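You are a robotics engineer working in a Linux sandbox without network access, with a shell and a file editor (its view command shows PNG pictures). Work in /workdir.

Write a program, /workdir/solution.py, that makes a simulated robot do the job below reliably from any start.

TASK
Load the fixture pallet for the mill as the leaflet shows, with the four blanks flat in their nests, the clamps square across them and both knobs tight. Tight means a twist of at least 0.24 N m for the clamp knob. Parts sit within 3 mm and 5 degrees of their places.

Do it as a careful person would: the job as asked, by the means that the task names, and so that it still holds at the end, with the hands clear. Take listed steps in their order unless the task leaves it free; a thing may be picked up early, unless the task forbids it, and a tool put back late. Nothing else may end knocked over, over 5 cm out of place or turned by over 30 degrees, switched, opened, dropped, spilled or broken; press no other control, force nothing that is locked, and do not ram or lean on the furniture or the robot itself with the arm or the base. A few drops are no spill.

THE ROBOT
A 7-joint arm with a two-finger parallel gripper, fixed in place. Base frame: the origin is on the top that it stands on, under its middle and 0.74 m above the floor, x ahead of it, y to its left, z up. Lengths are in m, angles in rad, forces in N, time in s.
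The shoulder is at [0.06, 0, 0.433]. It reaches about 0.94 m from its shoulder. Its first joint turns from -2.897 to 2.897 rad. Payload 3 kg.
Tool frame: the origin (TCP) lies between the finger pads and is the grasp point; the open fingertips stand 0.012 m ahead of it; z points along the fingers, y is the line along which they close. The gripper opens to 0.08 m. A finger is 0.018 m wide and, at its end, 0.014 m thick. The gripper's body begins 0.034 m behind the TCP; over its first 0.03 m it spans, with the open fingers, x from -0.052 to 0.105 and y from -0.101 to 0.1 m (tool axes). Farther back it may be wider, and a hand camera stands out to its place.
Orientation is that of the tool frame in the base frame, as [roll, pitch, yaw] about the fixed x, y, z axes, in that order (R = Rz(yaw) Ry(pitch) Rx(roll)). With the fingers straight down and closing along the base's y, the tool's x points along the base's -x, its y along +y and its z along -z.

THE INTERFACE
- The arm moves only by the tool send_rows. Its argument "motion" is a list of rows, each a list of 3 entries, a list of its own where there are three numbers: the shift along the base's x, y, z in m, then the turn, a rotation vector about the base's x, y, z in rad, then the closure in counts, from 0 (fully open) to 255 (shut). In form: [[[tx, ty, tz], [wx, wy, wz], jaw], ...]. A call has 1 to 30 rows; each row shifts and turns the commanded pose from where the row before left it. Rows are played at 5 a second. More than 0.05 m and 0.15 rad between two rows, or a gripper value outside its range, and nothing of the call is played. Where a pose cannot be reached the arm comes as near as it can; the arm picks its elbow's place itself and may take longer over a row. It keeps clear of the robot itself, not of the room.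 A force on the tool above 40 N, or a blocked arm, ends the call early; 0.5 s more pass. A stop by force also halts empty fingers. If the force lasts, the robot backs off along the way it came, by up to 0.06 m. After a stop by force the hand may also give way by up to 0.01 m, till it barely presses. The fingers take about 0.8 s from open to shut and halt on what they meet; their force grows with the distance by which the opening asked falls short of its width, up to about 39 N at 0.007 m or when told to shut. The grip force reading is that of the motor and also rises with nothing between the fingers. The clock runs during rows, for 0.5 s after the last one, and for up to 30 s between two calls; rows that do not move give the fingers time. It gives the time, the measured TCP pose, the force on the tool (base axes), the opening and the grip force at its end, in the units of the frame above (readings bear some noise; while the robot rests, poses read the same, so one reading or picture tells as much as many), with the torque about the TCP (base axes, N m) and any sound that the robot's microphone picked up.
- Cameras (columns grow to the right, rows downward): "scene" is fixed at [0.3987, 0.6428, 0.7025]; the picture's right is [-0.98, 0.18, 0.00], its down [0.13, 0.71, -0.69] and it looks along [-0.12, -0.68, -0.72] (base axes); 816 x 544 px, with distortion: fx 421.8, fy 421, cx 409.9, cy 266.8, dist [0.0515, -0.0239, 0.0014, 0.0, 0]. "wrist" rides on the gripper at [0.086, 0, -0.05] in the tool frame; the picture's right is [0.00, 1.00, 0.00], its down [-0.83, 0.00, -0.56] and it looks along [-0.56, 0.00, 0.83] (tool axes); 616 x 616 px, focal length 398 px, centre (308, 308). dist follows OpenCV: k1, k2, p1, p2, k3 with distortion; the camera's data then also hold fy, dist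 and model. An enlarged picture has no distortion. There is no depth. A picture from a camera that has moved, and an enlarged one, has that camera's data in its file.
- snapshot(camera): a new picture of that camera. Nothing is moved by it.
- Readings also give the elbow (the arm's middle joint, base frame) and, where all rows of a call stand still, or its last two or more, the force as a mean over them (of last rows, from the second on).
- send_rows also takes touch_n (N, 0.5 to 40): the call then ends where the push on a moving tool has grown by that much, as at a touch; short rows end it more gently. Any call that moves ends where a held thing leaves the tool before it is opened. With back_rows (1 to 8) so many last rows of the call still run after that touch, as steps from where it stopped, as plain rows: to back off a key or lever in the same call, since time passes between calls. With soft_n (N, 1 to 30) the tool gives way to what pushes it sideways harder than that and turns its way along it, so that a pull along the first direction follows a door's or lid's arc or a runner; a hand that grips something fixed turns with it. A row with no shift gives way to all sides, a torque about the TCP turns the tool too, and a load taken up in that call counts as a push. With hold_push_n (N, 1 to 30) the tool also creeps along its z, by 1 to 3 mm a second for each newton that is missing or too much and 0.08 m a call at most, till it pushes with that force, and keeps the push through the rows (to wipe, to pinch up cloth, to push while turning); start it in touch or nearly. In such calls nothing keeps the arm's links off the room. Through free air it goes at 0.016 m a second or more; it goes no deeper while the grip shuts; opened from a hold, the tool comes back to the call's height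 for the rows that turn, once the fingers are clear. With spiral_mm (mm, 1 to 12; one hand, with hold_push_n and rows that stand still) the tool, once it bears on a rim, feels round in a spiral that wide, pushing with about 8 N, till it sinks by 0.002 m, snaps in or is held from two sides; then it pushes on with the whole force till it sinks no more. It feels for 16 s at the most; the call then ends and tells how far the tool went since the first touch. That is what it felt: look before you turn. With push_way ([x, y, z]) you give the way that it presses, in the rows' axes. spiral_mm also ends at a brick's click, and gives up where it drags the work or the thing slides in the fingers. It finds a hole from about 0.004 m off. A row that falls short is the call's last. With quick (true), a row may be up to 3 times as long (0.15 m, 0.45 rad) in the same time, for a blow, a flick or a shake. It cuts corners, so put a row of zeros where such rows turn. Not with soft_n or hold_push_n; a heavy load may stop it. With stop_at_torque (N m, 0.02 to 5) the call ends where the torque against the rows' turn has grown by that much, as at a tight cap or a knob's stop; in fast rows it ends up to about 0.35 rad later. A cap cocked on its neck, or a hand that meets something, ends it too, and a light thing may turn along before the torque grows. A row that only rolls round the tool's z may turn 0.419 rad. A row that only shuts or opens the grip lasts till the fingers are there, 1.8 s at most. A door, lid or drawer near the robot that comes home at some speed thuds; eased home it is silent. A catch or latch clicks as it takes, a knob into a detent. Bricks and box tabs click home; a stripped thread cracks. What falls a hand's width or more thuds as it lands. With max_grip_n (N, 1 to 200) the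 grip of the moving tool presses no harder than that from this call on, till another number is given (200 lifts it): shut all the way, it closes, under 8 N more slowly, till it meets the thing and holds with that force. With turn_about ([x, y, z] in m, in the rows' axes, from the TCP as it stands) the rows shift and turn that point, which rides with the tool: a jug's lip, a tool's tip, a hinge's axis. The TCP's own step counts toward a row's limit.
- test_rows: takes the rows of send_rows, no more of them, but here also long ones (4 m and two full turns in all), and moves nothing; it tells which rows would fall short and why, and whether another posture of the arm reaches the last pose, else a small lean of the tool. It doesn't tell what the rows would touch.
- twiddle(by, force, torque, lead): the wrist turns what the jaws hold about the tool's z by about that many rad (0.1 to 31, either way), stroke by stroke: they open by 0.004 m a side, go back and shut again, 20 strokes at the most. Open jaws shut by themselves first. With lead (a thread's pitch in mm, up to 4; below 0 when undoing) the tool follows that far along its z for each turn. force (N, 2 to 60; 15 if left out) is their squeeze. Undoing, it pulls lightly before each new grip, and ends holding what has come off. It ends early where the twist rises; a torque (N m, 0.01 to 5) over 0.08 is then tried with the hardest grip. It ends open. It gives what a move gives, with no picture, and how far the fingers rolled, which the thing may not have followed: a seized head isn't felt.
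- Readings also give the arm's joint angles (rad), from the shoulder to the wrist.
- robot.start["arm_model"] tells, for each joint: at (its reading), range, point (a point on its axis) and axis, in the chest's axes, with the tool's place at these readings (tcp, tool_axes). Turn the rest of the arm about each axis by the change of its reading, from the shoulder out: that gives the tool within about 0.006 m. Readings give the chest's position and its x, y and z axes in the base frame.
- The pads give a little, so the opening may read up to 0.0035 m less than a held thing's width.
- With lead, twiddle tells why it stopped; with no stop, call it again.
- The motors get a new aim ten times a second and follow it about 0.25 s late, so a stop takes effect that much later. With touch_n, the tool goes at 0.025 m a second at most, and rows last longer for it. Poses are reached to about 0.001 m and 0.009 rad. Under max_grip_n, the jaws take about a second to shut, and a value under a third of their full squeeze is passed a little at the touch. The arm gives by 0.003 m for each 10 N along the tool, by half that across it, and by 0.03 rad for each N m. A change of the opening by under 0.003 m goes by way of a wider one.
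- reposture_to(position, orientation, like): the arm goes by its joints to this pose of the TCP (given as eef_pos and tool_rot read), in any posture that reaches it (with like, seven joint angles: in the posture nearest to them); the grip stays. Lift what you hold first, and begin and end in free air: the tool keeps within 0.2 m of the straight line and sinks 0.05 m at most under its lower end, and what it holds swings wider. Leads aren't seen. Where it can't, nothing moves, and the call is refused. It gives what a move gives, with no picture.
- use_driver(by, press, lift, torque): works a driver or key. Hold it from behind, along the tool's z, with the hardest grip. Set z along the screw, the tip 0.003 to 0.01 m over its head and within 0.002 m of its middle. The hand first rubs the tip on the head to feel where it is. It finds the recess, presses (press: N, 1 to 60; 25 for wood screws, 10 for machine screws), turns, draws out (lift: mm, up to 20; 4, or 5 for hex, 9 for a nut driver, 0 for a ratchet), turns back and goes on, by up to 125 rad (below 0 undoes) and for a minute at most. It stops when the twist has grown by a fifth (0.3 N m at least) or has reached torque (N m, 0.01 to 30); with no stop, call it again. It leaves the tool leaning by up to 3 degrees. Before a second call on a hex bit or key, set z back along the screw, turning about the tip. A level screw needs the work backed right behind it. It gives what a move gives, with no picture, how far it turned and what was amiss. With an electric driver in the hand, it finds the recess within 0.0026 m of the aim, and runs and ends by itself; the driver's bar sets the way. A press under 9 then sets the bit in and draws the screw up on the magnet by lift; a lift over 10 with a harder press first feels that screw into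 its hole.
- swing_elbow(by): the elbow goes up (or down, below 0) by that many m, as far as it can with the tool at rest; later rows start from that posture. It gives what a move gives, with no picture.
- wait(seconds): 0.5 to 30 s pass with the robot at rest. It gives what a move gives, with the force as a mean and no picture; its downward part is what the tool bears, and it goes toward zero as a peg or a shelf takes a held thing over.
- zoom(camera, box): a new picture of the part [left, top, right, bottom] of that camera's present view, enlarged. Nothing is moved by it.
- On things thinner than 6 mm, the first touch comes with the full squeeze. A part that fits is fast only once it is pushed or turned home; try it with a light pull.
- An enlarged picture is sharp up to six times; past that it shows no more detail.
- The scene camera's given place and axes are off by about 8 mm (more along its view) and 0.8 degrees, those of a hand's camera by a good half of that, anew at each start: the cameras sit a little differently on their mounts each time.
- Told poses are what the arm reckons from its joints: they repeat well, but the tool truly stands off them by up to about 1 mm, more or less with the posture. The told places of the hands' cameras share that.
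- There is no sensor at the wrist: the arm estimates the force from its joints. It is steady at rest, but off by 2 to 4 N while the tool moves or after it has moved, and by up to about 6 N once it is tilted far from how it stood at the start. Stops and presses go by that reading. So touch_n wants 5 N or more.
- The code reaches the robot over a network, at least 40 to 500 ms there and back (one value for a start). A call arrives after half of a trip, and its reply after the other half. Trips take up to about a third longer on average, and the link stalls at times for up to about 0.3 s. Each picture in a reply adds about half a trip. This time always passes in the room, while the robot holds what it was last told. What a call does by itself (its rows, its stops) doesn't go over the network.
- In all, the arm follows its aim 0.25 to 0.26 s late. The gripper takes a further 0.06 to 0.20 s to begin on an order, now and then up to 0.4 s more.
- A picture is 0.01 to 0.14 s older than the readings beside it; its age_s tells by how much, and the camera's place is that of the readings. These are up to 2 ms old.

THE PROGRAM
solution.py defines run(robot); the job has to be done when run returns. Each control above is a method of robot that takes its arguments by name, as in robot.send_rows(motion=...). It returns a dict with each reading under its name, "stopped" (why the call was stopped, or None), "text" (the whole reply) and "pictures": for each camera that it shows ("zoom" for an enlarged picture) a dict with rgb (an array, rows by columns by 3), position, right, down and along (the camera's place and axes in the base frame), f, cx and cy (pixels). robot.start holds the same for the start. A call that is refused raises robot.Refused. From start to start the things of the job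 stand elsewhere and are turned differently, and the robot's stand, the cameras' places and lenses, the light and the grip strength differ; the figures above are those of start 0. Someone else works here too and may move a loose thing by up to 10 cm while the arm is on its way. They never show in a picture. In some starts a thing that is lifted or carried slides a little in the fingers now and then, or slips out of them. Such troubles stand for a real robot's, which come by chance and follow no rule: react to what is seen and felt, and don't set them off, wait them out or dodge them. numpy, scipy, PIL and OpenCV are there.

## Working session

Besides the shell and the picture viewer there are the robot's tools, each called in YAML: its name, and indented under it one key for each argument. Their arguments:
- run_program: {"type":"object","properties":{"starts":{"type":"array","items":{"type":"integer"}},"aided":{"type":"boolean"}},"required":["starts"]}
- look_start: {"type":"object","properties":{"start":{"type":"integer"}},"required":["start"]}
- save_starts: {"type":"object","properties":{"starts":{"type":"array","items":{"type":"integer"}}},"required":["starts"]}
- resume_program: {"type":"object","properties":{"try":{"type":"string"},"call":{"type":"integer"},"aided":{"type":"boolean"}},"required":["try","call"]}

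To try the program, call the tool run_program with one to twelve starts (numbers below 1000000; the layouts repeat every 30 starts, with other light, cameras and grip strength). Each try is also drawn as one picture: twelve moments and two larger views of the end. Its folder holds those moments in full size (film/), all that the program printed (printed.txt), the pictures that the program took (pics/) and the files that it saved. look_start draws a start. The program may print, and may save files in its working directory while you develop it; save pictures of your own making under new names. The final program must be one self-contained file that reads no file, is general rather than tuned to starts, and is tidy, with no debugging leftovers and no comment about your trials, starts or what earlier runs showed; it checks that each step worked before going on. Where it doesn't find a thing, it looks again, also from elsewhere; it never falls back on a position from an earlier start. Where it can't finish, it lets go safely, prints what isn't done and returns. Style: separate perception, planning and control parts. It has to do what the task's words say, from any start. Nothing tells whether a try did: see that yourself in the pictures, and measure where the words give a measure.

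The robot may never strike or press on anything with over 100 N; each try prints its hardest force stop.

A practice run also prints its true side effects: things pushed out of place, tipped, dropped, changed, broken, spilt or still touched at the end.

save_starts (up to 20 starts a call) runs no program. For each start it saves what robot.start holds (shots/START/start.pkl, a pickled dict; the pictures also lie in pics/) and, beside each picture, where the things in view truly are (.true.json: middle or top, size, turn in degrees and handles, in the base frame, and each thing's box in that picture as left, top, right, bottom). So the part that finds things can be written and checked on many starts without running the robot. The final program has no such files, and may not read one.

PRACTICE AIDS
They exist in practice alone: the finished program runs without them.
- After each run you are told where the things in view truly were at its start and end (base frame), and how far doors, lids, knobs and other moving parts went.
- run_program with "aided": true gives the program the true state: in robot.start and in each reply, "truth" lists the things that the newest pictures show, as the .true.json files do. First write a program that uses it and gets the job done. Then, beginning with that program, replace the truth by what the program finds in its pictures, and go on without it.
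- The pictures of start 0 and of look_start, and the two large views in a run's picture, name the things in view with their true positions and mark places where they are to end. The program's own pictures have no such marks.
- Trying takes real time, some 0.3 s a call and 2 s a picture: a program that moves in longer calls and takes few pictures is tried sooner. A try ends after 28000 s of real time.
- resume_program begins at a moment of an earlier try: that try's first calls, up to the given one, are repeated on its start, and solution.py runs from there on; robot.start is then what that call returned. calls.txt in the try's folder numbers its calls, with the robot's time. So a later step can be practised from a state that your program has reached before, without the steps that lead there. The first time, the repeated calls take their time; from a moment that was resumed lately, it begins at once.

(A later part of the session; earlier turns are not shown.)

```bash
cd /workdir/dev; cat p4_control.py
```

```text
# ======================================================================================
# Control: rows for the arm, the fingers and the camera
# ======================================================================================

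class Setback(Exception):
    """A try at a step went wrong; the step may be tried again."""


class Missing(Setback):
    """A part is not where it should be, and has to be looked for round that place."""

    def __init__(self, thing, why):
        super().__init__(f'the {thing.kind.name} {why}')
        self.thing = thing


class Arm:
    """Sends rows, and keeps track of the pose last commanded (aim) and the pose last read (tool)."""
    ROW_SHIFT, ROW_TURN = 0.045, 0.14
    SHUT = 255

    def __init__(self, robot):
        self.robot, self.camera = robot, Camera()
        self.jaw = 0
        self._note(robot.start)
        self.aim = self.tool

    def _note(self, reply):
        self.tool = pose_of(reply['eef_pos'], Rotation.from_euler('xyz', reply['tool_rot']).as_rotvec())
        self.opening, self.force = reply['grip_width'], np.array(reply['ft_force'])
        self.joints = np.array(reply['joint angles'])
        return reply

    def _rows(self, poses):
        return [[(end[:3, 3] - start[:3, 3]).tolist(), turn_between(start, end).tolist(), self.jaw]
                for start, end in zip([self.aim] + poses, poses)]

    def play(self, poses, **options):
        """Goes through the poses, a row each. Returns why it was stopped, or None."""
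        for first in range(0, len(poses), 30):
            part = poses[first:first + 30]
            reply = self._note(self.robot.send_rows(motion=self._rows(part), **options))
            shift, turn = self.tool[:3, 3] - part[-1][:3, 3], turn_between(part[-1], self.tool)
            if reply['stopped'] or np.linalg.norm(shift) > 12 * MM or np.linalg.norm(turn) > 0.08:
                self.aim = self.tool
                return reply['stopped'] or 'fell short'
            if np.linalg.norm(shift) > 2.5 * MM or np.linalg.norm(turn) > 0.02:
                self.aim = self.tool
            else:
                self.aim = between(part[-1], self.tool, [0.35])[0]
        return None

    def glide(self, waypoints, pace=1.0, **options):
        """Goes straight from waypoint to waypoint, easing in and out of each."""
        poses = []
        for start, end in zip([self.aim] + waypoints, waypoints):
            shift, turn = extent_of(start, end)
            if shift < 1e-5 and turn < 1e-4:
                continue
            rows = int(np.ceil(max(shift / self.ROW_SHIFT, turn / self.ROW_TURN) / pace))
            steps = np.r_[0.3, 0.7, np.ones(rows - 1), 0.6, 0.25] if rows > 1 else np.ones(2)
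            poses += between(start, end, np.cumsum(steps) / steps.sum())
        return self.play(poses + [waypoints[-1]], **options)

    def creep(self, end, step, touch):
        """Goes slowly in a straight line and stops at a touch of so many newtons."""
        rows = max(1, int(np.ceil(extent_of(self.aim, end)[0] / step)))
        return self.play(between(self.aim, end, np.arange(1, rows + 1) / rows), touch_n=touch)

    def feel_in(self, push, spiral):
        """Presses down and feels round for the hole that the held part just misses."""
        self.call('send_rows', motion=self._rows([self.aim] * 2), hold_push_n=push, spiral_mm=spiral,
                  push_way=[0, 0, -1])

    def settle(self, end, within=0.6 * MM):
        """Takes up what is left of the error at a pose in free air."""
        for _ in range(3):
            if (np.linalg.norm(end[:2, 3] - self.tool[:2, 3]) < within
                    and np.linalg.norm(turn_between(self.tool, end)) < 0.007):
                return
            self.aim = between(self.aim, self.tool, [0.6])[0]
            self.play([end, end])

    def can_follow(self, waypoints):
        poses = [pose for start, end in zip([self.aim] + waypoints, waypoints)
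                 for pose in between(start, end, np.linspace(0, 1, int(extent_of(start, end)[1] / 1.0) + 2)[1:])]
        try:
            return not self.robot.test_rows(motion=self._rows(poses)).get('would fall short')
        except self.robot.Refused:
            return False

    def roll(self, angle, step=ROW_TURN):
        """Rolls the hand about its fingers; the last joint's reading grows by about that angle."""
        self.play([self.aim @ level_pose(0, 0, 0, angle * fraction)
                   for fraction in np.linspace(0, 1, int(abs(angle) / step) + 2)[1:]])

    def set_opening(self, opening):
        """Sets the fingers for the rows to come."""
        self.jaw = int(np.clip(round(self.SHUT * (1 - opening / 0.08)), 0, self.SHUT))

    def work_fingers(self, opening):
        """Opens or shuts the fingers with the arm at rest."""
        self.set_opening(opening)
        self._note(self.robot.send_rows(motion=self._rows([self.aim] * 3)))

    def call(self, control, **arguments):
        """Runs one of the robot's own routines, which leaves the hand wherever it ends."""
        reply = self._note(getattr(self.robot, control)(**arguments))
        self.aim = self.tool
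        return reply

    def look(self):
        return View(self.camera, self.robot.snapshot(camera='wrist')['pictures']['wrist'], self.tool, self.opening)


class Handler:
    """Takes parts, carries them and puts them in, and checks each of these by sight and touch."""
    SNUG = 0.4                  # N m as the wrist reads it, which may be more than the true twist
    LAST_TURN = 0.6             # rad; the pads slip before the thread comes to harm
    THREAD_LEAD = 1.25          # mm

    def __init__(self, arm, bench):
        self.arm, self.bench = arm, bench
        self.held = None        # the thing in the fingers,
        self.load = None        # its pose in the tool's frame,
        self.grip = None        # and how it was taken
        self.blocked = []       # poses that the fingers were kept from reaching

    def way_to(self, end, beyond=()):
        """Waypoints to a pose that the arm can follow, and go on from through those beyond; None if there are none."""
        choices = islice(routes(self.bench, self.arm.tool, end, self.held, self.load), 3 if beyond else 10)
        return next((way for way in choices if self.arm.can_follow([*way, *beyond])), None)

    def first_in_reach(self, choices):
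        tried = []
        for choice in choices:
            start, contact, *rest = choice.path
            if len(tried) < 30 and not any(np.allclose(contact, pose, atol=3 * MM) for pose in tried + self.blocked):
                tried.append(contact)
                if self.way_to(start, [contact, *rest]):
                    return choice
        return None

    def choose(self, choices):
        """The first of the moves, strokes or places whose path the arm can follow, or None."""
        choice = self.first_in_reach(choices)
        if choices and not choice and not np.allclose(self.arm.tool, self.tall_pose(), atol=0.02):
            self.stand_tall()
            choice = self.first_in_reach(choices)
        return choice

    def travel(self, end):
        """Moves through free air."""
        way = self.way_to(end)
        if not way:
            self.stand_tall()
            way = self.way_to(end)
        if not way:
            raise Setback('the arm finds no way')
        stopped = self.arm.glide(way, HANDLING[self.held.kind].pace if self.held else 1.0)
        self.check_hold()
        if stopped:
            raise Setback(f'the arm was stopped on its way: {stopped}')

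    def tall_pose(self):
        bearing = bearing_of(self.bench.pallet[:3, 3]) if self.bench.pallet is not None else 0.0
        return stance(bench_point(bearing, 0.4) + 0.3 * UP, bearing)

    def stand_tall(self):
        """Raises the hand, and brings the arm into its plainest posture."""
        arm, pose = self.arm, self.tall_pose()
        arm.glide([at_height(arm.aim, 0.25)], 0.4)
        self.check_hold()
        try:
            arm.call('reposture_to', position=pose[:3, 3].tolist(), like=[heading_of(pose), 0, 0, 2.4, 0, 0.7, 0],
                     orientation=Rotation.from_matrix(pose[:3, :3]).as_euler('xyz').tolist())
        except arm.robot.Refused:
            arm.call('swing_elbow', by=0.3)
        self.check_hold()

    def look_down_on(self, point, distance):
        if not self.held:
            self.arm.set_opening(0.08)
        self.travel(overview(self.bench, point, distance))
        return self.arm.look()

    def look_round(self, point, distance):
        """Pictures of a point from above and, where the arm gets there, from two sides."""
        views = [self.look_down_on(point, distance)]
        for side in (1, -1):
            tool = next(filter(self.way_to, islice(side_views(self.bench, point, distance, side), 8)), None)
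            if tool is not None:
                self.travel(tool)
                views.append(self.arm.look())
        return views

    def check_hold(self):
        """Follows the held part, and raises Missing if the fingers no longer stand at its width."""
        if self.held:
            self.held.pose = self.arm.tool @ self.load
            if not -4.5 * MM < self.arm.opening - self.grip.width < 2.5 * MM:
                raise Missing(self.release(), 'is not in the fingers')

    def release(self):
        """Opens the fingers and draws them back."""
        arm, thing, self.held = self.arm, self.held, None
        arm.work_fingers(max(self.grip.opening, arm.opening))
        has_room = clearance(apply(standoff(arm.aim), BODY_SKIN), self.bench.leaflet) > 0
        arm.glide([standoff(arm.aim) if has_room else shifted(arm.aim, 0.06 * UP)], 0.4)
        return thing

    def reach_for(self, tool, gap):
        """Brings the fingers along themselves to a pose, feeling their way over the last stretch."""
        arm, near = self.arm, standoff(tool, gap)
        if not arm.glide([near], 0.4):
            arm.settle(near)
            arm.creep(tool, 3 * MM, 8)
        return np.linalg.norm(arm.tool[:3, 3] - tool[:3, 3])

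    def grasp(self, move):
        """Grips the part where a close picture shows it."""
        arm, thing, kind, hold = self.arm, move.thing, move.thing.kind, move.grip.hold
        others = self.bench.boxes(but=thing)
        arm.set_opening(move.grip.opening)
        self.travel(standoff(move.pick))
        fit = fit_level(arm.look(), kind, move.start, 5, others)
        if fit.samples < 35:    # it is all but hidden from here
            fit.pose = move.start
        elif fit.support < SEEN or abs(wrap(yaw_of(fit.pose) - yaw_of(move.start))) > 15 * DEG:
            raise Missing(thing, 'is not where it was')
        self.grip = move.grip
        if self.reach_for(fit.pose @ hold, (hold[2, 3] - kind.height - 0.018) / hold[2, 2]) > 2.5 * MM:
            self.blocked.append(move.pick)
            self.release()
            raise Missing(thing, 'could not be reached by the fingers')
        arm.work_fingers(0)
        self.held, self.load = thing, inverse(arm.tool) @ fit.pose
        self.check_hold()
        span = move.grip.for_part((3, 2, 0, 0, 0, 2 if kind.period else 0))
        fit = fit_pose(arm.look(), kind, thing.pose, span, hiders=others)
        if fit.support > SEEN:
            self.load = inverse(arm.tool) @ fit.pose

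    def pick(self, move):
        """Grips the part and lifts it clear."""
        self.grasp(move)
        self.arm.glide(retreat(self.arm.aim), 0.3)
        self.check_hold()

    def measure_load(self, slide=8):
        """Sees how the part sits in the fingers by now, having slid by so many mm at most. Returns the picture."""
        view, kind = self.arm.look(), self.held.kind
        span, slack = (3, 0, slide, 0, 6, 0), (0.7, 0.5, 3, 0.3, 2, 0.5 if kind.period else 0)
        fit = fit_pose(view, kind, view.tool @ self.load, self.grip.for_part(span), self.grip.for_part(slack),
                       self.bench.boxes(but=self.held))
        if fit.support < 0.6 * SEEN:
            raise Setback(f'the {kind.name} sits askew in the fingers')
        self.held.pose, self.load = fit.pose, inverse(view.tool) @ fit.pose
        return view

    def line_up(self, seat, goal):
        """Brings the part just over its guide. Returns the tool's pose at which the part will be home."""
        arm, bench = self.arm, self.bench
        lead_in = seat.lead_in * MM
        self.travel(shifted(goal, (lead_in + 0.016) * UP) @ inverse(self.load))
        view = self.measure_load()
        parts = [box for thing in bench.things for box in placed(thing.pose, thing.kind.boxes)]
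        pallet = fit_pose(view, PALLET, bench.pallet, (2, 2, 0, 0, 0, 0), (0.3, 0.3, 0, 0, 0, 0), parts)
        if pallet.samples > 60 and pallet.support < 0.2:
            raise Setback('the pallet is not where it was')
        home = pallet.pose @ inverse(bench.pallet) @ goal @ inverse(self.load)
        entry = shifted(home, (lead_in + 4 * MM) * UP)
        stopped = arm.creep(entry, 4 * MM, 10)
        self.check_hold()
        if stopped:
            raise Setback(f'something is in the way of the {seat.kind.name}')
        arm.settle(entry)
        self.check_hold()
        return home

    def height_left(self, seat, home, goal):
        """How far the part still is over its goal: by the hand's pose, and by a picture where that is in doubt."""
        self.check_hold()
        if abs(self.arm.tool[2, 3] - home[2, 3]) > 1.2 * MM:
            self.measure_load(max(8, seat.lead_in + (home[2, 3] - self.arm.tool[2, 3]) / MM + 2))
        return self.held.pose[2, 3] - goal[2, 3]

    def insert(self, seat, goal):
        """Lowers the part into its seat till it bears there."""
        arm = self.arm
        for _ in range(3):
            home = self.line_up(seat, goal)
            past_home = shifted(home, -4 * MM * UP)
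            arm.creep(past_home, 1.2 * MM, 10)
            left = self.height_left(seat, home, goal)
            if left > 1.5 * MM:
                arm.feel_in(12, 3)
                arm.creep(shifted(arm.aim, (past_home[2, 3] - arm.aim[2, 3]) * UP), 1.2 * MM, 10)
                left = self.height_left(seat, home, goal)
            if abs(left) < 1.5 * MM:
                return
            arm.glide([shifted(arm.aim, (seat.lead_in * MM + 0.01) * UP)], 0.2)
            self.check_hold()
        raise Setback(f'the {seat.kind.name} does not go into its place')

    def set_on(self, seat, goal):
        """Sets the knob on the end of its stud, and keeps the fingers on it."""
        self.arm.creep(self.line_up(seat, goal), 0.7 * MM, 7)
        self.check_hold()

    def centre_on(self, knob, goal):
        """Opens the fingers round the knob and centres them on it by sight, since the pallet may creep as it is turned."""
        arm = self.arm
        arm.work_fingers(max(arm.opening, KNOB.width + 18 * MM))
        fit = fit_pose(arm.look(), KNOB, knob.pose, (4, 4, 5, 0, 0, 0))
        if fit.support > SEEN:
            knob.pose = fit.pose
        centred = stance((*knob.pose[:2, 3], (goal @ self.grip.hold)[2, 3] + 1 * MM), heading_of(arm.tool))
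        arm.glide([centred])
        arm.settle(centred)

    def tighten(self, goal):
        """Runs the held knob down its stud till it is snug, gives it a last turn with the full grip, and lets go."""
        arm, knob, self.held = self.arm, self.held, None
        for by, force in 3 * [(31, 15)] + 5 * [(9, 60)]:
            stopped = arm.call('twiddle', by=by, force=force, lead=self.THREAD_LEAD, torque=self.SNUG)['stopped']
            self.centre_on(knob, goal)
            snug = 'torque asked for' in (stopped or '') and knob.pose[2, 3] - goal[2, 3] < 2.2 * MM
            if snug:
                arm.roll(min(0.0, 2.5 - self.LAST_TURN - arm.joints[6]))
                arm.work_fingers(0)
                arm.roll(self.LAST_TURN, 0.05)
                arm.work_fingers(self.grip.opening + 8 * MM)
                break
        arm.glide([standoff(arm.aim)], 0.4)
        arm.roll(-arm.joints[6])
        if not snug:
            raise Missing(knob, 'did not screw down tight')

    def turn_to(self, goal):
        """Turns the held part on its stud without lifting it, and lets go."""
        self.arm.creep(goal @ inverse(self.load), 2 * MM, 15)
        self.arm.settle(goal @ inverse(self.load))
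        self.check_hold()
        self.release()

    def free_ground(self):
        """Looks for bare mat within easy reach."""
        bearing = bearing_of(self.bench.pallet[:3, 3]) - 35 * DEG
        return bare_mat(self.look_down_on(bench_point(bearing, 0.44), 0.45), self.bench.level)

    def set_down(self, ground):
        """Puts the held part down on the mat."""
        place = self.choose(resting_places(self.bench, self.held, inverse(self.load), self.grip.opening, *ground))
        if not place:
            raise Setback(f'there is no room to put the {self.held.kind.name} down')
        self.put_down(place.pose)

    def put_down(self, goal):
        """Lowers the held part onto level ground, and lets go."""
        self.travel(shifted(goal, 0.015 * UP) @ inverse(self.load))
        self.arm.creep(shifted(goal, -4 * MM * UP) @ inverse(self.load), 1.2 * MM, 7)
        self.check_hold()
        self.held.pose = goal
        self.release()

    def turn_back(self):
        """Counts the held part as what a quarter turn back makes of it, so that it will be put down that way."""
        kind = self.held.kind
        self.held.kind, self.load = kind.righted, self.load @ kind.frame @ inverse(kind.righted.frame)
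        self.check_hold()

    def stroke(self, stroke):
        """Draws a part along, or pushes it over, with the shut fingertips."""
        arm = self.arm
        arm.set_opening(0)
        self.travel(standoff(stroke.tool))
        self.blocked.append(stroke.tool)
        arm.creep(standoff(stroke.tool, 6 * MM), 5 * MM, 8)
        if np.linalg.norm(arm.tool[:3, 3] - stroke.tool[:3, 3]) < 8 * MM:
            arm.creep(shifted(stroke.tool, -stroke.press * UP), 1 * MM, 6)
        arm.glide([shifted(arm.aim, -0.4 * stroke.press * UP)])
        arm.creep(shifted(arm.aim, stroke.shift), 4 * MM, 18)
        arm.glide(retreat(arm.aim), 0.4)
        stroke.thing.pose = shifted(stroke.thing.pose, stroke.shift)
```

```bash
cd /workdir/dev; cat p5_job.py; cat dbg.py
```

```text
# ======================================================================================
# The job: find everything, then go through the leaflet's steps
# ======================================================================================

class Stuck(Exception):
    """The job cannot go on."""


class Job:
    TRIES = 30              # at one step, counting each thing done to make a part easier to take

    def __init__(self, robot):
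        self.arm, self.bench = Arm(robot), Bench()
        self.handler = Handler(self.arm, self.bench)
        self.seats = leaflet_steps()
        self.last_seen = {}     # for each kind of which a part has gone missing, where that was
        self.stray = None       # a part that was found out of place; it is used first

    # ---- finding things

    def spot_pallet(self, distance):
        """Looks round the robot till the pallet shows. Returns all the pictures, and those that show it."""
        views = []
        for bearings in ((25, -10, -45), (-80,), (60, 95), (130, -115)):
            views += [self.handler.look_down_on(bench_point(bearing * DEG, 0.45), distance) for bearing in bearings]
            self.arm.camera.learn_mat(views)
            sightings = [(fit, view) for view in views for fit in find_pallet(view)]
            if sightings:
                pose = max(sightings, key=lambda sighting: sighting[0].support)[0].pose
                self.bench.pallet = max(alike(level_pose(*pose[:2, 3], 0, yaw_of(pose)), np.pi),
                                        key=lambda pose: pose[:2, 0] @ (pose[:2, 3] - SHOULDER[:2]))
                return views, [view for fit, view in sightings if apart(fit.pose, pose) < 0.03]
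        raise Setback('the pallet was not found')

    def measure_pallet(self, distance):
        """Finds the pallet and the leaflet, and calibrates the camera. Returns the pictures from high above."""
        arm, bench, handler = self.arm, self.bench, self.handler
        views, seeing = self.spot_pallet(distance)
        views.append(handler.look_down_on(bench.pallet[:3, 3], 0.5))
        bench.leaflet = find_leaflet(views, bench.pallet)
        for x, distance, heading, tilt in ((0, 0.3, 0, -34), (-0.07, 0.22, 0, 5), (0.06, 0.25, 80, 0),
                                           (0.08, 0.24, -80, 0), (-0.08, 0.24, -80, -15)):
            handler.travel(viewpoint(apply(bench.pallet, (x, 0, 0.02)), distance,
                                     yaw_of(bench.pallet) + heading * DEG, tilt * DEG))
            seeing.append(arm.look())
        bench.pallet, misfit = calibrate(arm.camera, seeing + views[-1:], bench.pallet)
        if misfit > 1.0:
            raise Setback('the pictures of the pallet do not agree')
        bench.leaflet = find_leaflet(views, bench.pallet)
        return views

    def survey(self):
        """Finds the pallet, the leaflet and the parts."""
        bench, handler = self.bench, self.handler
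        self.arm.glide([at_height(self.arm.aim, 0.42)])
        for distance in (0.56, 0.48, 0.62):
            try:
                views = self.measure_pallet(distance)
                views += [handler.look_down_on(apply(bench.pallet, (x, 0, 0)), 0.42) for x in (-0.3, 0.3)]
                break
            except Setback as setback:
                print(f'Setback: {setback}.')
        else:
            raise Stuck('the pallet could not be measured')
        self.take_stock(views)
        blanks = [thing.pose for thing in bench.loose(BLANK) if thing.pose[2, 3] > bench.level + TRAY_FLOOR / 2]
        if len(blanks) == STOCK[BLANK]:
            middle = np.mean(blanks, axis=0)[:2, 3]
            bench.things.append(Thing(TRAY, level_pose(*middle, bench.level, yaw_of(blanks[0]))))

    def lose(self, thing):
        self.bench.things.remove(thing)
        self.last_seen[thing.kind.upright] = thing.pose[:3, 3]

    def take_stock(self, views):
        """Forgets the loose things that the pictures do not bear out, and adds those that they show."""
        bench = self.bench
        for thing in list(bench.things):
            seeing = [view for view in views if view.frames(thing.kind, thing.pose)]
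            if seeing and not thing.fitted and thing is not self.stray and all(
                    fit_level(view, thing.kind, thing.pose, 2, bench.boxes(but=thing)).support < SEEN for view in seeing):
                self.lose(thing)
        for kind in STOCK:
            for pose in self.sightings(kind, views) if bench.lacks(kind) else ():
                if bench.lacks(kind) and not bench.taken(kind, pose):
                    bench.things.append(Thing(kind, pose))

    def sightings(self, kind, views):
        """The poses at which the pictures show a kind, the surest first."""
        if kind is PIN:
            for rack in self.bench.loose(RACK):
                yield from find_pins(views, rack.pose)
            return
        for floor, ground in ((TRAY_FLOOR, 'yellow'), (0, 'mat'))[kind is not BLANK:]:
            fits = [fit for view in views
                    for fit in find_parts(view, kind, self.bench.level + floor, view.eye[:2, 3], 0.45, ground)]
            yield from (fit.pose for fit in sorted(fits, key=lambda fit: -fit.support))

    def identify(self, views, seat, spot):
        """The part for the seat that the pictures show out of place round the spot, borne out from close by; or None."""
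        bench, kind = self.bench, seat.kind

        def find(pictures, around, radius, hints=()):
            likely = [pose for pose in bench.holders(seat) if np.linalg.norm((pose[:3, 3] - around)[:2]) < radius]
            return find_anyhow(pictures, kind, bench.boxes(), bench.level, around, radius, likely, hints)

        for sighting in find(views, spot, 0.16)[:3]:
            if sighting.support > 0.25 and not (kind.period and sighting.support > SURE):
                close = self.handler.look_round(sighting.centre, 0.15 + 0.7 * kind.length)
                sighting = next(iter(find(close, sighting.centre, CLOSE, [sighting])), None)
            if sighting and sighting.support > FOUND:
                return Thing(sighting.kind, sighting.pose)
        return None

    def search(self, seat):
        """Looks for a missing part where it was last seen, and then ever farther round."""
        bench, kind = self.bench, seat.kind
        centre = np.r_[self.last_seen.pop(kind, bench.pallet[:3, 3])[:2], bench.level + 0.022]
        for distance, spot in product((0.33, 0.27), search_spots(bench, centre)):
            if not bench.lacks(kind) or (distance < 0.33 and bench.loose(kind)):
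                break
            try:
                views = self.handler.look_round(spot, distance)
                self.stray = self.identify(views, seat, spot)
            except Setback:
                continue
            bench.things += [self.stray] if self.stray else []
            self.take_stock(views)
        self.last_seen.pop(kind, None)
        if not bench.loose(kind):
            raise Stuck(f'no loose {kind.name} was found')

    def recheck_pallet(self):
        """Looks whether the pallet has moved, and follows it with all that is on it."""
        bench = self.bench
        view = self.handler.look_down_on(bench.pallet[:3, 3], 0.36)
        parts = [box for thing in bench.things for box in placed(thing.pose, thing.kind.boxes)]
        fit = fit_level(view, PALLET, bench.pallet, 10, parts)
        if fit.support < SURE:
            fit = max([fit] + find_parts(view, PALLET, bench.level, bench.pallet[:2, 3], 0.12), key=lambda fit: fit.support)
        pose = min(alike(fit.pose, np.pi), key=lambda pose: abs(wrap(yaw_of(pose) - yaw_of(bench.pallet))))
        if fit.support > SEEN and np.abs(apply(pose - bench.pallet, PALLET.edges[:, :3])).max() > 0.8 * MM:
            bench.move_pallet(pose)

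    # ---- making a part easier to take; each of these tells whether it could be done

    def relay(self, thing, choices=all_grips):
        """Brings the part to a free spot, with one of the grips that are the choices for its kind."""
        handler, moves = self.handler, picks(self.bench, thing, choices(thing.kind))
        ground = handler.free_ground() if moves else None
        move = handler.choose(moves)
        if move:
            handler.pick(move)
            if choices is turning_grips:
                handler.turn_back()
            handler.set_down(ground)
        return bool(move)

    def stand_up(self, thing):
        return self.relay(thing, turning_grips)

    def nudge(self, choices):
        stroke = self.handler.choose(choices)
        if stroke:
            self.handler.stroke(stroke)
            self.lose(stroke.thing)
        return bool(stroke)

    def tip_over(self, thing):
        on_edge = thing.kind is not thing.kind.upright and thing.kind not in TURNING_HOLDS
        return on_edge and self.bench.is_on_mat(thing) and self.nudge(tip_overs(self.bench, thing))

    def drag(self, thing):
        return self.nudge(drags(self.bench, thing))

    def lay_beside(self, thing, seat):
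        """Lays a nest bar beside a seat that is so near the leaflet that the bar has to go in by its rib."""
        move = (seat.kind is NEST_BAR and is_cramped(self.bench, thing, seat)
                and self.handler.choose(moves_to_seat(self.bench, thing, replace(seat, y=0.48 * seat.y))))
        if move:
            self.handler.pick(move)
            self.handler.put_down(move.goal)
        return bool(move)

    def ease(self, things, seat):
        for thing in things:
            if self.lay_beside(thing, seat) or any(
                    remedy(thing) for remedy in (self.stand_up, self.tip_over, self.relay, self.drag)):
                self.stray = thing
                return
        self.stray = None
        self.handler.blocked.clear()
        raise Setback(f'the {seat.kind.name} lies where the fingers cannot get at it')

    # ---- the steps

    def is_seated(self, view, seat, thing):
        kind = seat.kind
        fit = fit_pose(view, kind, seat.goal_near(self.bench.pallet, thing.pose),
                       (4, 4, 0, 0, 0, 4 if kind.period else 0), hiders=self.bench.boxes(but=thing))
        return fit.support > SEEN and seat.holds(self.bench.pallet, kind, fit.pose)

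    def check_seated(self, seat, thing):
        """Raises Missing unless the hand, just drawn back from the part, sees it in its place."""
        view = self.arm.look()
        if not self.is_seated(view, seat, thing):
            self.recheck_pallet()
            if not self.is_seated(view, seat, thing):
                raise Missing(thing, 'is not seen in its place')

    def square_clamp(self, x):
        """Makes sure that the clamp on the stud at that x is square, before its knob locks it."""
        bench, handler = self.bench, self.handler
        seat = next(seat for seat in self.seats if seat.kind is CLAMP and seat.x == x)
        clamp, goal = seat.thing, seat.goal_near(bench.pallet, seat.thing.pose)
        for _ in range(4):
            view = handler.look_down_on(goal[:3, 3], 0.22)
            fit = max((fit_level(view, CLAMP, goal @ level_pose(0, 0, 0, turn * DEG), 3, bench.boxes(but=clamp))
                       for turn in sorted(range(-88, 90, 8), key=abs)), key=lambda fit: round(fit.support, 1))
            if fit.support < SEEN or abs(wrap(yaw_of(fit.pose) - yaw_of(goal))) < 2.5 * DEG:
                clamp.pose = goal
                return
            clamp.pose = fit.pose
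            move = handler.choose(ranked(
                replace(move, cost=move.cost + strain(bench, clamp, seat.goal_near(bench.pallet, move.start)
                                                      @ move.grip.hold, move.grip.opening))
                for move in picks(bench, clamp, all_grips(CLAMP))))
            if not move:
                break
            try:
                handler.grasp(move)
                handler.turn_to(seat.goal_near(bench.pallet, move.start))
            except Missing as setback:
                print(f'Setback: {setback}.')
        raise Setback('the bridge clamp is not square')

    def advance(self, seat):
        """One try at a step: fits the part, or else does what has to be done before it can be fitted."""
        bench, handler, kind = self.bench, self.handler, seat.kind
        if handler.held:
            self.stray = handler.held
            handler.set_down(handler.free_ground())
            self.recheck_pallet()
        if bench.lacks(kind) and (kind in self.last_seen or not bench.loose(kind)):
            self.search(seat)
        things = [self.stray] if self.stray in bench.loose(kind) else bench.loose(kind)
        thing = things[0]
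        if kind is KNOB:
            self.recheck_pallet()
            self.square_clamp(seat.x)
        if thing.kind is KNOB and lean_of(thing.pose) < 10 * DEG and apart(thing.pose, seat.pose(bench.pallet)) < 8 * MM:
            move = handler.choose(picks(bench, thing, usual_grips(KNOB)))
            if not move:
                raise Setback('the hand has no room at the clamp knob')
            handler.grasp(move)
            handler.tighten(seat.pose(bench.pallet))
            self.check_seated(seat, thing)
        elif not seat.holds(bench.pallet, thing.kind, thing.pose):
            move = handler.choose(ranked(move for thing in things for move in moves_to_seat(bench, thing, seat)))
            if not move:
                return self.ease(things, seat)
            thing = move.thing
            handler.pick(move)
            if kind is KNOB:
                handler.set_on(seat, move.goal)
                handler.tighten(move.goal)
            else:
                handler.insert(seat, move.goal)
                handler.release()
            thing.pose = move.goal
            self.check_seated(seat, thing)
        thing.pose, thing.fitted, seat.thing = seat.goal_near(bench.pallet, thing.pose), True, thing

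    def complete(self, seat):
        for _ in range(self.TRIES):
            try:
                self.advance(seat)
            except Setback as setback:
                print(f'Setback: {setback}.')
                if isinstance(setback, Missing):
                    self.lose(setback.thing)
            if seat.thing:
                return
        raise Stuck(f'the {seat.kind.name} could not be fitted')

    def finish(self):
        """Lets go of anything held, takes the hand clear, and says what is not done."""
        arm, handler = self.arm, self.handler
        try:
            if handler.held:
                handler.set_down(handler.free_ground())
        except Setback:
            if handler.held:
                arm.creep(shifted(arm.aim, -(handler.held.pose[2, 3] + 5 * MM) * UP), 3 * MM, 7)
                handler.release()
        arm.glide([at_height(arm.aim, 0.22)])
        undone = Counter(seat.kind.name for seat in self.seats if not seat.thing)
        if undone:
            print('Not done: ' + ', '.join(f'{count} x {name}' for name, count in undone.items()) + '.')
        else:
            print('The pallet is loaded and both knobs are tight.')


def run(robot):
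    job = Job(robot)
    try:
        job.survey()
        for seat in job.seats:
            job.complete(seat)
    except (Setback, Stuck, robot.Refused) as trouble:
        print(f'Giving up: {trouble}.')
    job.finish()


# ---------------- development logging (not part of the final program) ----------------
import pickle, time, traceback
np.set_printoptions(precision=2, suppress=True, linewidth=200)
LOG=[]; FITS=[]; NPIC=[0]
import builtins
_OUT=[]
def print(*a):
    t=' '.join(str(x) for x in a); _OUT.append(t)
    if t.startswith(('Giving','Not done','The pallet is','Traceback')): builtins.print(t)
def ps(p): return '(%.1f %.1f %.1f; %.1f lean %.1f)'%(*p[:3,3]*1000,yaw_of(p)/DEG,lean_of(p)/DEG)
def kkey(k): return k.name if k.upright is k else k.name+'#%d'%k.upright.toppled.index(k)
class Spy:
    def __init__(s,r): s._r=r; s.Refused=r.Refused; s.start=r.start; s.n=0; s.keep(r.start,'start',{})
    def keep(s,d,tag,kw):
        e={k:v for k,v in d.items() if k!='pictures'}; e['tag']=tag; e['kw']=kw; e['n']=s.n
        e['pictures']={c:{k:v for k,v in p.items() if k!='rgb'} for c,p in d.get('pictures',{}).items()}
        LOG.append(e)
    def __getattr__(s,name):
        def f(**kw):
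            d=getattr(s._r,name)(**kw); s.n+=1; s.keep(d,name,kw)
            if d.get('pictures'): NPIC[0]+=1
            if name=='test_rows':
                if d.get('would fall short'): print('      [%d] test:'%s.n,d['would fall short'][:90])
            elif 'eef_pos' in d:
                known=('t:','eef_pos','tool_rot','ft_force','moment','grip_width','finger_force','joint angles','elbow','chest','mean force','joints allow','stops so far')
                extra=[l.replace('the force on the tool changed by as much as was asked','touch').split('; the commanded pose now')[0] for l in d['text'].split('\n') if not l.startswith(known)]
                o={k:v for k,v in kw.items() if k!='motion'}
                if extra or set(o)-{'touch_n'}: print('      [%d] t%.0f'%(s.n,d['t']),name,o,np.array(d['eef_pos'])*1000,'F',d['ft_force'],'M',d['moment'],'w%.1f'%(d['grip_width']*1000),extra)
            return d
        return f
_fit_pose=fit_pose
QUIET=[0]
def fit_pose(view,kind,guess,span,slack=None,hiders=()):
    f=_fit_pose(view,kind,guess,span,slack,hiders)
    if not QUIET[0]:
        d=inverse(guess)@f.pose
        print('    fit #%d'%view.n,kind.name,'d',d[:3,3]*1000,turn_between(np.eye(4),d)/DEG,'s%.2f n%d'%(f.support,f.samples))
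        FITS.append(dict(n=view.n,kind=kkey(kind),guess=guess,pose=f.pose,span=span,slack=slack,hiders=list(hiders),mount=view.camera.mount,mat=view.camera.mat))
    return f
_look=Arm.look
def look(self):
    v=_look(self); v.n=NPIC[0]-1; return v
Arm.look=look
def quiet(fn):
    def g(*a,**k):
        QUIET[0]+=1
        try: return fn(*a,**k)
        finally: QUIET[0]-=1
    return g
find_parts=quiet(find_parts); find_pallet=quiet(find_pallet); _cal=quiet(calibrate)
def calibrate(camera,views,pallet):
    p,m=_cal(camera,views,pallet); d=inverse(NOMINAL_MOUNT)@camera.mount
    print('calibrated',ps(p),'misfit %.2f'%m,d[:3,3]*1000,turn_between(np.eye(4),d)*1000,len(views)); return p,m
def after(cls,name,fn):
    old=getattr(cls,name)
    def g(self,*a,**k):
        r=old(self,*a,**k); fn(self,r,*a,**k); return r
    setattr(cls,name,g)
def before(cls,name,fn):
    old=getattr(cls,name)
    def g(self,*a,**k):
        fn(self,*a,**k); return old(self,*a,**k)
    setattr(cls,name,g)
def stock(s): return ' '.join('%s(%.0f,%.0f)'%(t.kind.name.split()[-1],*t.pose[:2,3]*1000) for t in s.bench.things if not t.fitted)
Job.take_stock=quiet(Job.take_stock)
after(Job,'take_stock',lambda s,r,v: print('stock #%d'%v[-1].n,stock(s)))
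STATES={}
def dump(s,seat):
    b=s.bench; k=s.seats.index(seat)
    STATES[k]=dict(call=s.arm.robot.n,k=k,pallet=b.pallet,leaflet=b.leaflet,things=[(kkey(t.kind),t.pose,t.fitted) for t in b.things],mount=s.arm.camera.mount,mat=s.arm.camera.mat,jaw=s.arm.jaw)
    print('== %d'%k,seat.kind.name,seat.x,seat.y,'call',s.arm.robot.n,'cpu %.0f'%time.process_time())
before(Job,'complete',dump)
before(Handler,'grasp',lambda s,m: print('  pick',ps(m.start),'hold',m.grip.hold[:3,3]*1000,kkey(m.thing.kind),'turn %.0f tilt %.0f open %.0f cost %.1f'%(wrist_turn(m.pick)/DEG,np.arccos(min(1,-m.pick[2,2]))/DEG,m.grip.opening*1000,m.cost),'put turn %.0f'%(wrist_turn(m.goal@m.grip.hold)/DEG) if m.goal is not None else 'RELAY'))
after(Handler,'pick',lambda s,r,m: print('    held w%.1f'%(s.arm.opening*1000),'load',s.load[:3,3]*1000,'q',s.arm.joints))
after(Handler,'height_left',lambda s,r,seat,home,goal: print('    left %.1f'%(r*1000),(s.arm.tool[:3,3]-home[:3,3])*1000))
after(Handler,'put_down',lambda s,r,g: print('    set down',ps(g)))
before(Handler,'stroke',lambda s,k: print('  STROKE',kkey(k.thing.kind),ps(k.thing.pose),'tool',k.tool[:3,3]*1000,k.tool[:3,2],'shift',k.shift*1000,'press',k.press,'cost %.1f'%k.cost))
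SEARCHES=[]; _find=quiet(find_anyhow)
def find_anyhow(views,kind,boxes,level,around,radius,likely,hints=()):
    t=time.process_time(); r=_find(views,kind,boxes,level,around,radius,likely,hints)
    SEARCHES.append(dict(views=[v.n for v in views],kind=kkey(kind),boxes=boxes,level=level,around=around,radius=radius,likely=likely,hints=[(kkey(h.kind),h.pose) for h in hints],mount=views[0].camera.mount,mat=views[0].camera.mat,found=[(kkey(x.kind),x.pose,x.support) for x in r[:3]]))
    print('  FIND %d'%(len(SEARCHES)-1),'v%d'%len(views),'at (%.0f,%.0f) r%.0f'%(*around[:2]*1000,radius*1000),'%.0fs:'%(time.process_time()-t),' '.join('%s(%.0f,%.0f,%.0f l%.0f)%.2f'%(kkey(x.kind).split()[-1],*x.centre*1000,lean_of(x.pose)/DEG,x.support) for x in r[:3]))
    return r
_sq=Job.square_clamp
def square_clamp(s,x):
    global fit_level
    old=fit_level; fit_level=quiet(old)
    try: return _sq(s,x)
    finally: fit_level=old
Job.square_clamp=square_clamp
RESUME=None
def resume(job):
    st=RESUME; KINDS={kkey(k):k for k in globals().values() if isinstance(k,Kind)}; b=job.bench
    b.pallet=st['pallet']; b.leaflet=st['leaflet']; b.things=[Thing(KINDS[n],p,f) for n,p,f in st['things']]
    job.arm.camera.mount=st['mount']; job.arm.camera.mat=st['mat']; job.arm.jaw=st['jaw']
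    for seat in job.seats[:st['k']]: seat.thing=min((t for t in b.things if t.fitted and t.kind is seat.kind),key=lambda t: apart(t.pose,seat.pose(b.pallet)))
_survey=Job.survey; _complete=Job.complete
Job.survey=lambda s: resume(s) if RESUME else _survey(s)
Job.complete=lambda s,seat: None if seat.thing else _complete(s,seat)
_run=run
def run(robot):
    try: _run(Spy(robot))
    except Exception: print(traceback.format_exc())
    finally:
        for n,o in (('log',LOG),('fits',FITS),('states',STATES),('searches',SEARCHES)): pickle.dump(o,open(n+'.pkl','wb'))
        print('END cpu %.0f'%time.process_time()); open('dbg.txt','w').write('\n'.join(_OUT)+'\n')
STOP=[None]
_c2=Job.complete
def _complete2(s,seat):
    if STOP[0] is not None and s.seats.index(seat)>STOP[0]: raise Stuck('practice stop')
    return _c2(s,seat)
Job.complete=_complete2
after(Bench,'move_pallet',lambda s,r,p: print('  PALLET moved to',ps(p)))
```

```bash
cd /workdir/dev; awk 'length>120{print FILENAME":"FNR": "length}' p*.py; cat ed.py
```

```text
p1_geometry.py:168: 122
p1_geometry.py:222: 121
p2_perception.py:225: 123
p2_perception.py:318: 124
p2_perception.py:337: 129
p2_perception.py:341: 122
p2_perception.py:490: 130
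p2_perception.py:502: 122
p2_perception.py:552: 121
p2_perception.py:559: 124
p3_planning.py:188: 121
p3_planning.py:372: 121
p4_control.py:312: 123
p5_job.py:83: 122
p5_job.py:102: 121
p5_job.py:142: 124
p5_job.py:253: 121
def sub(f,a,b,n=1):
    s=open(f).read(); assert s.count(a)>=1,(f,a); assert n==0 or s.count(a)==n,(f,a,s.count(a)); open(f,'w').write(s.replace(a,b))
def cut(f,a,b,new):
    """replace from the start of a up to (not including) b"""
    s=open(f).read(); assert s.count(a)==1,(f,a,s.count(a)); i=s.index(a); j=s.index(b,i+1) if b else len(s); open(f,'w').write(s[:i]+new+s[j:])
```

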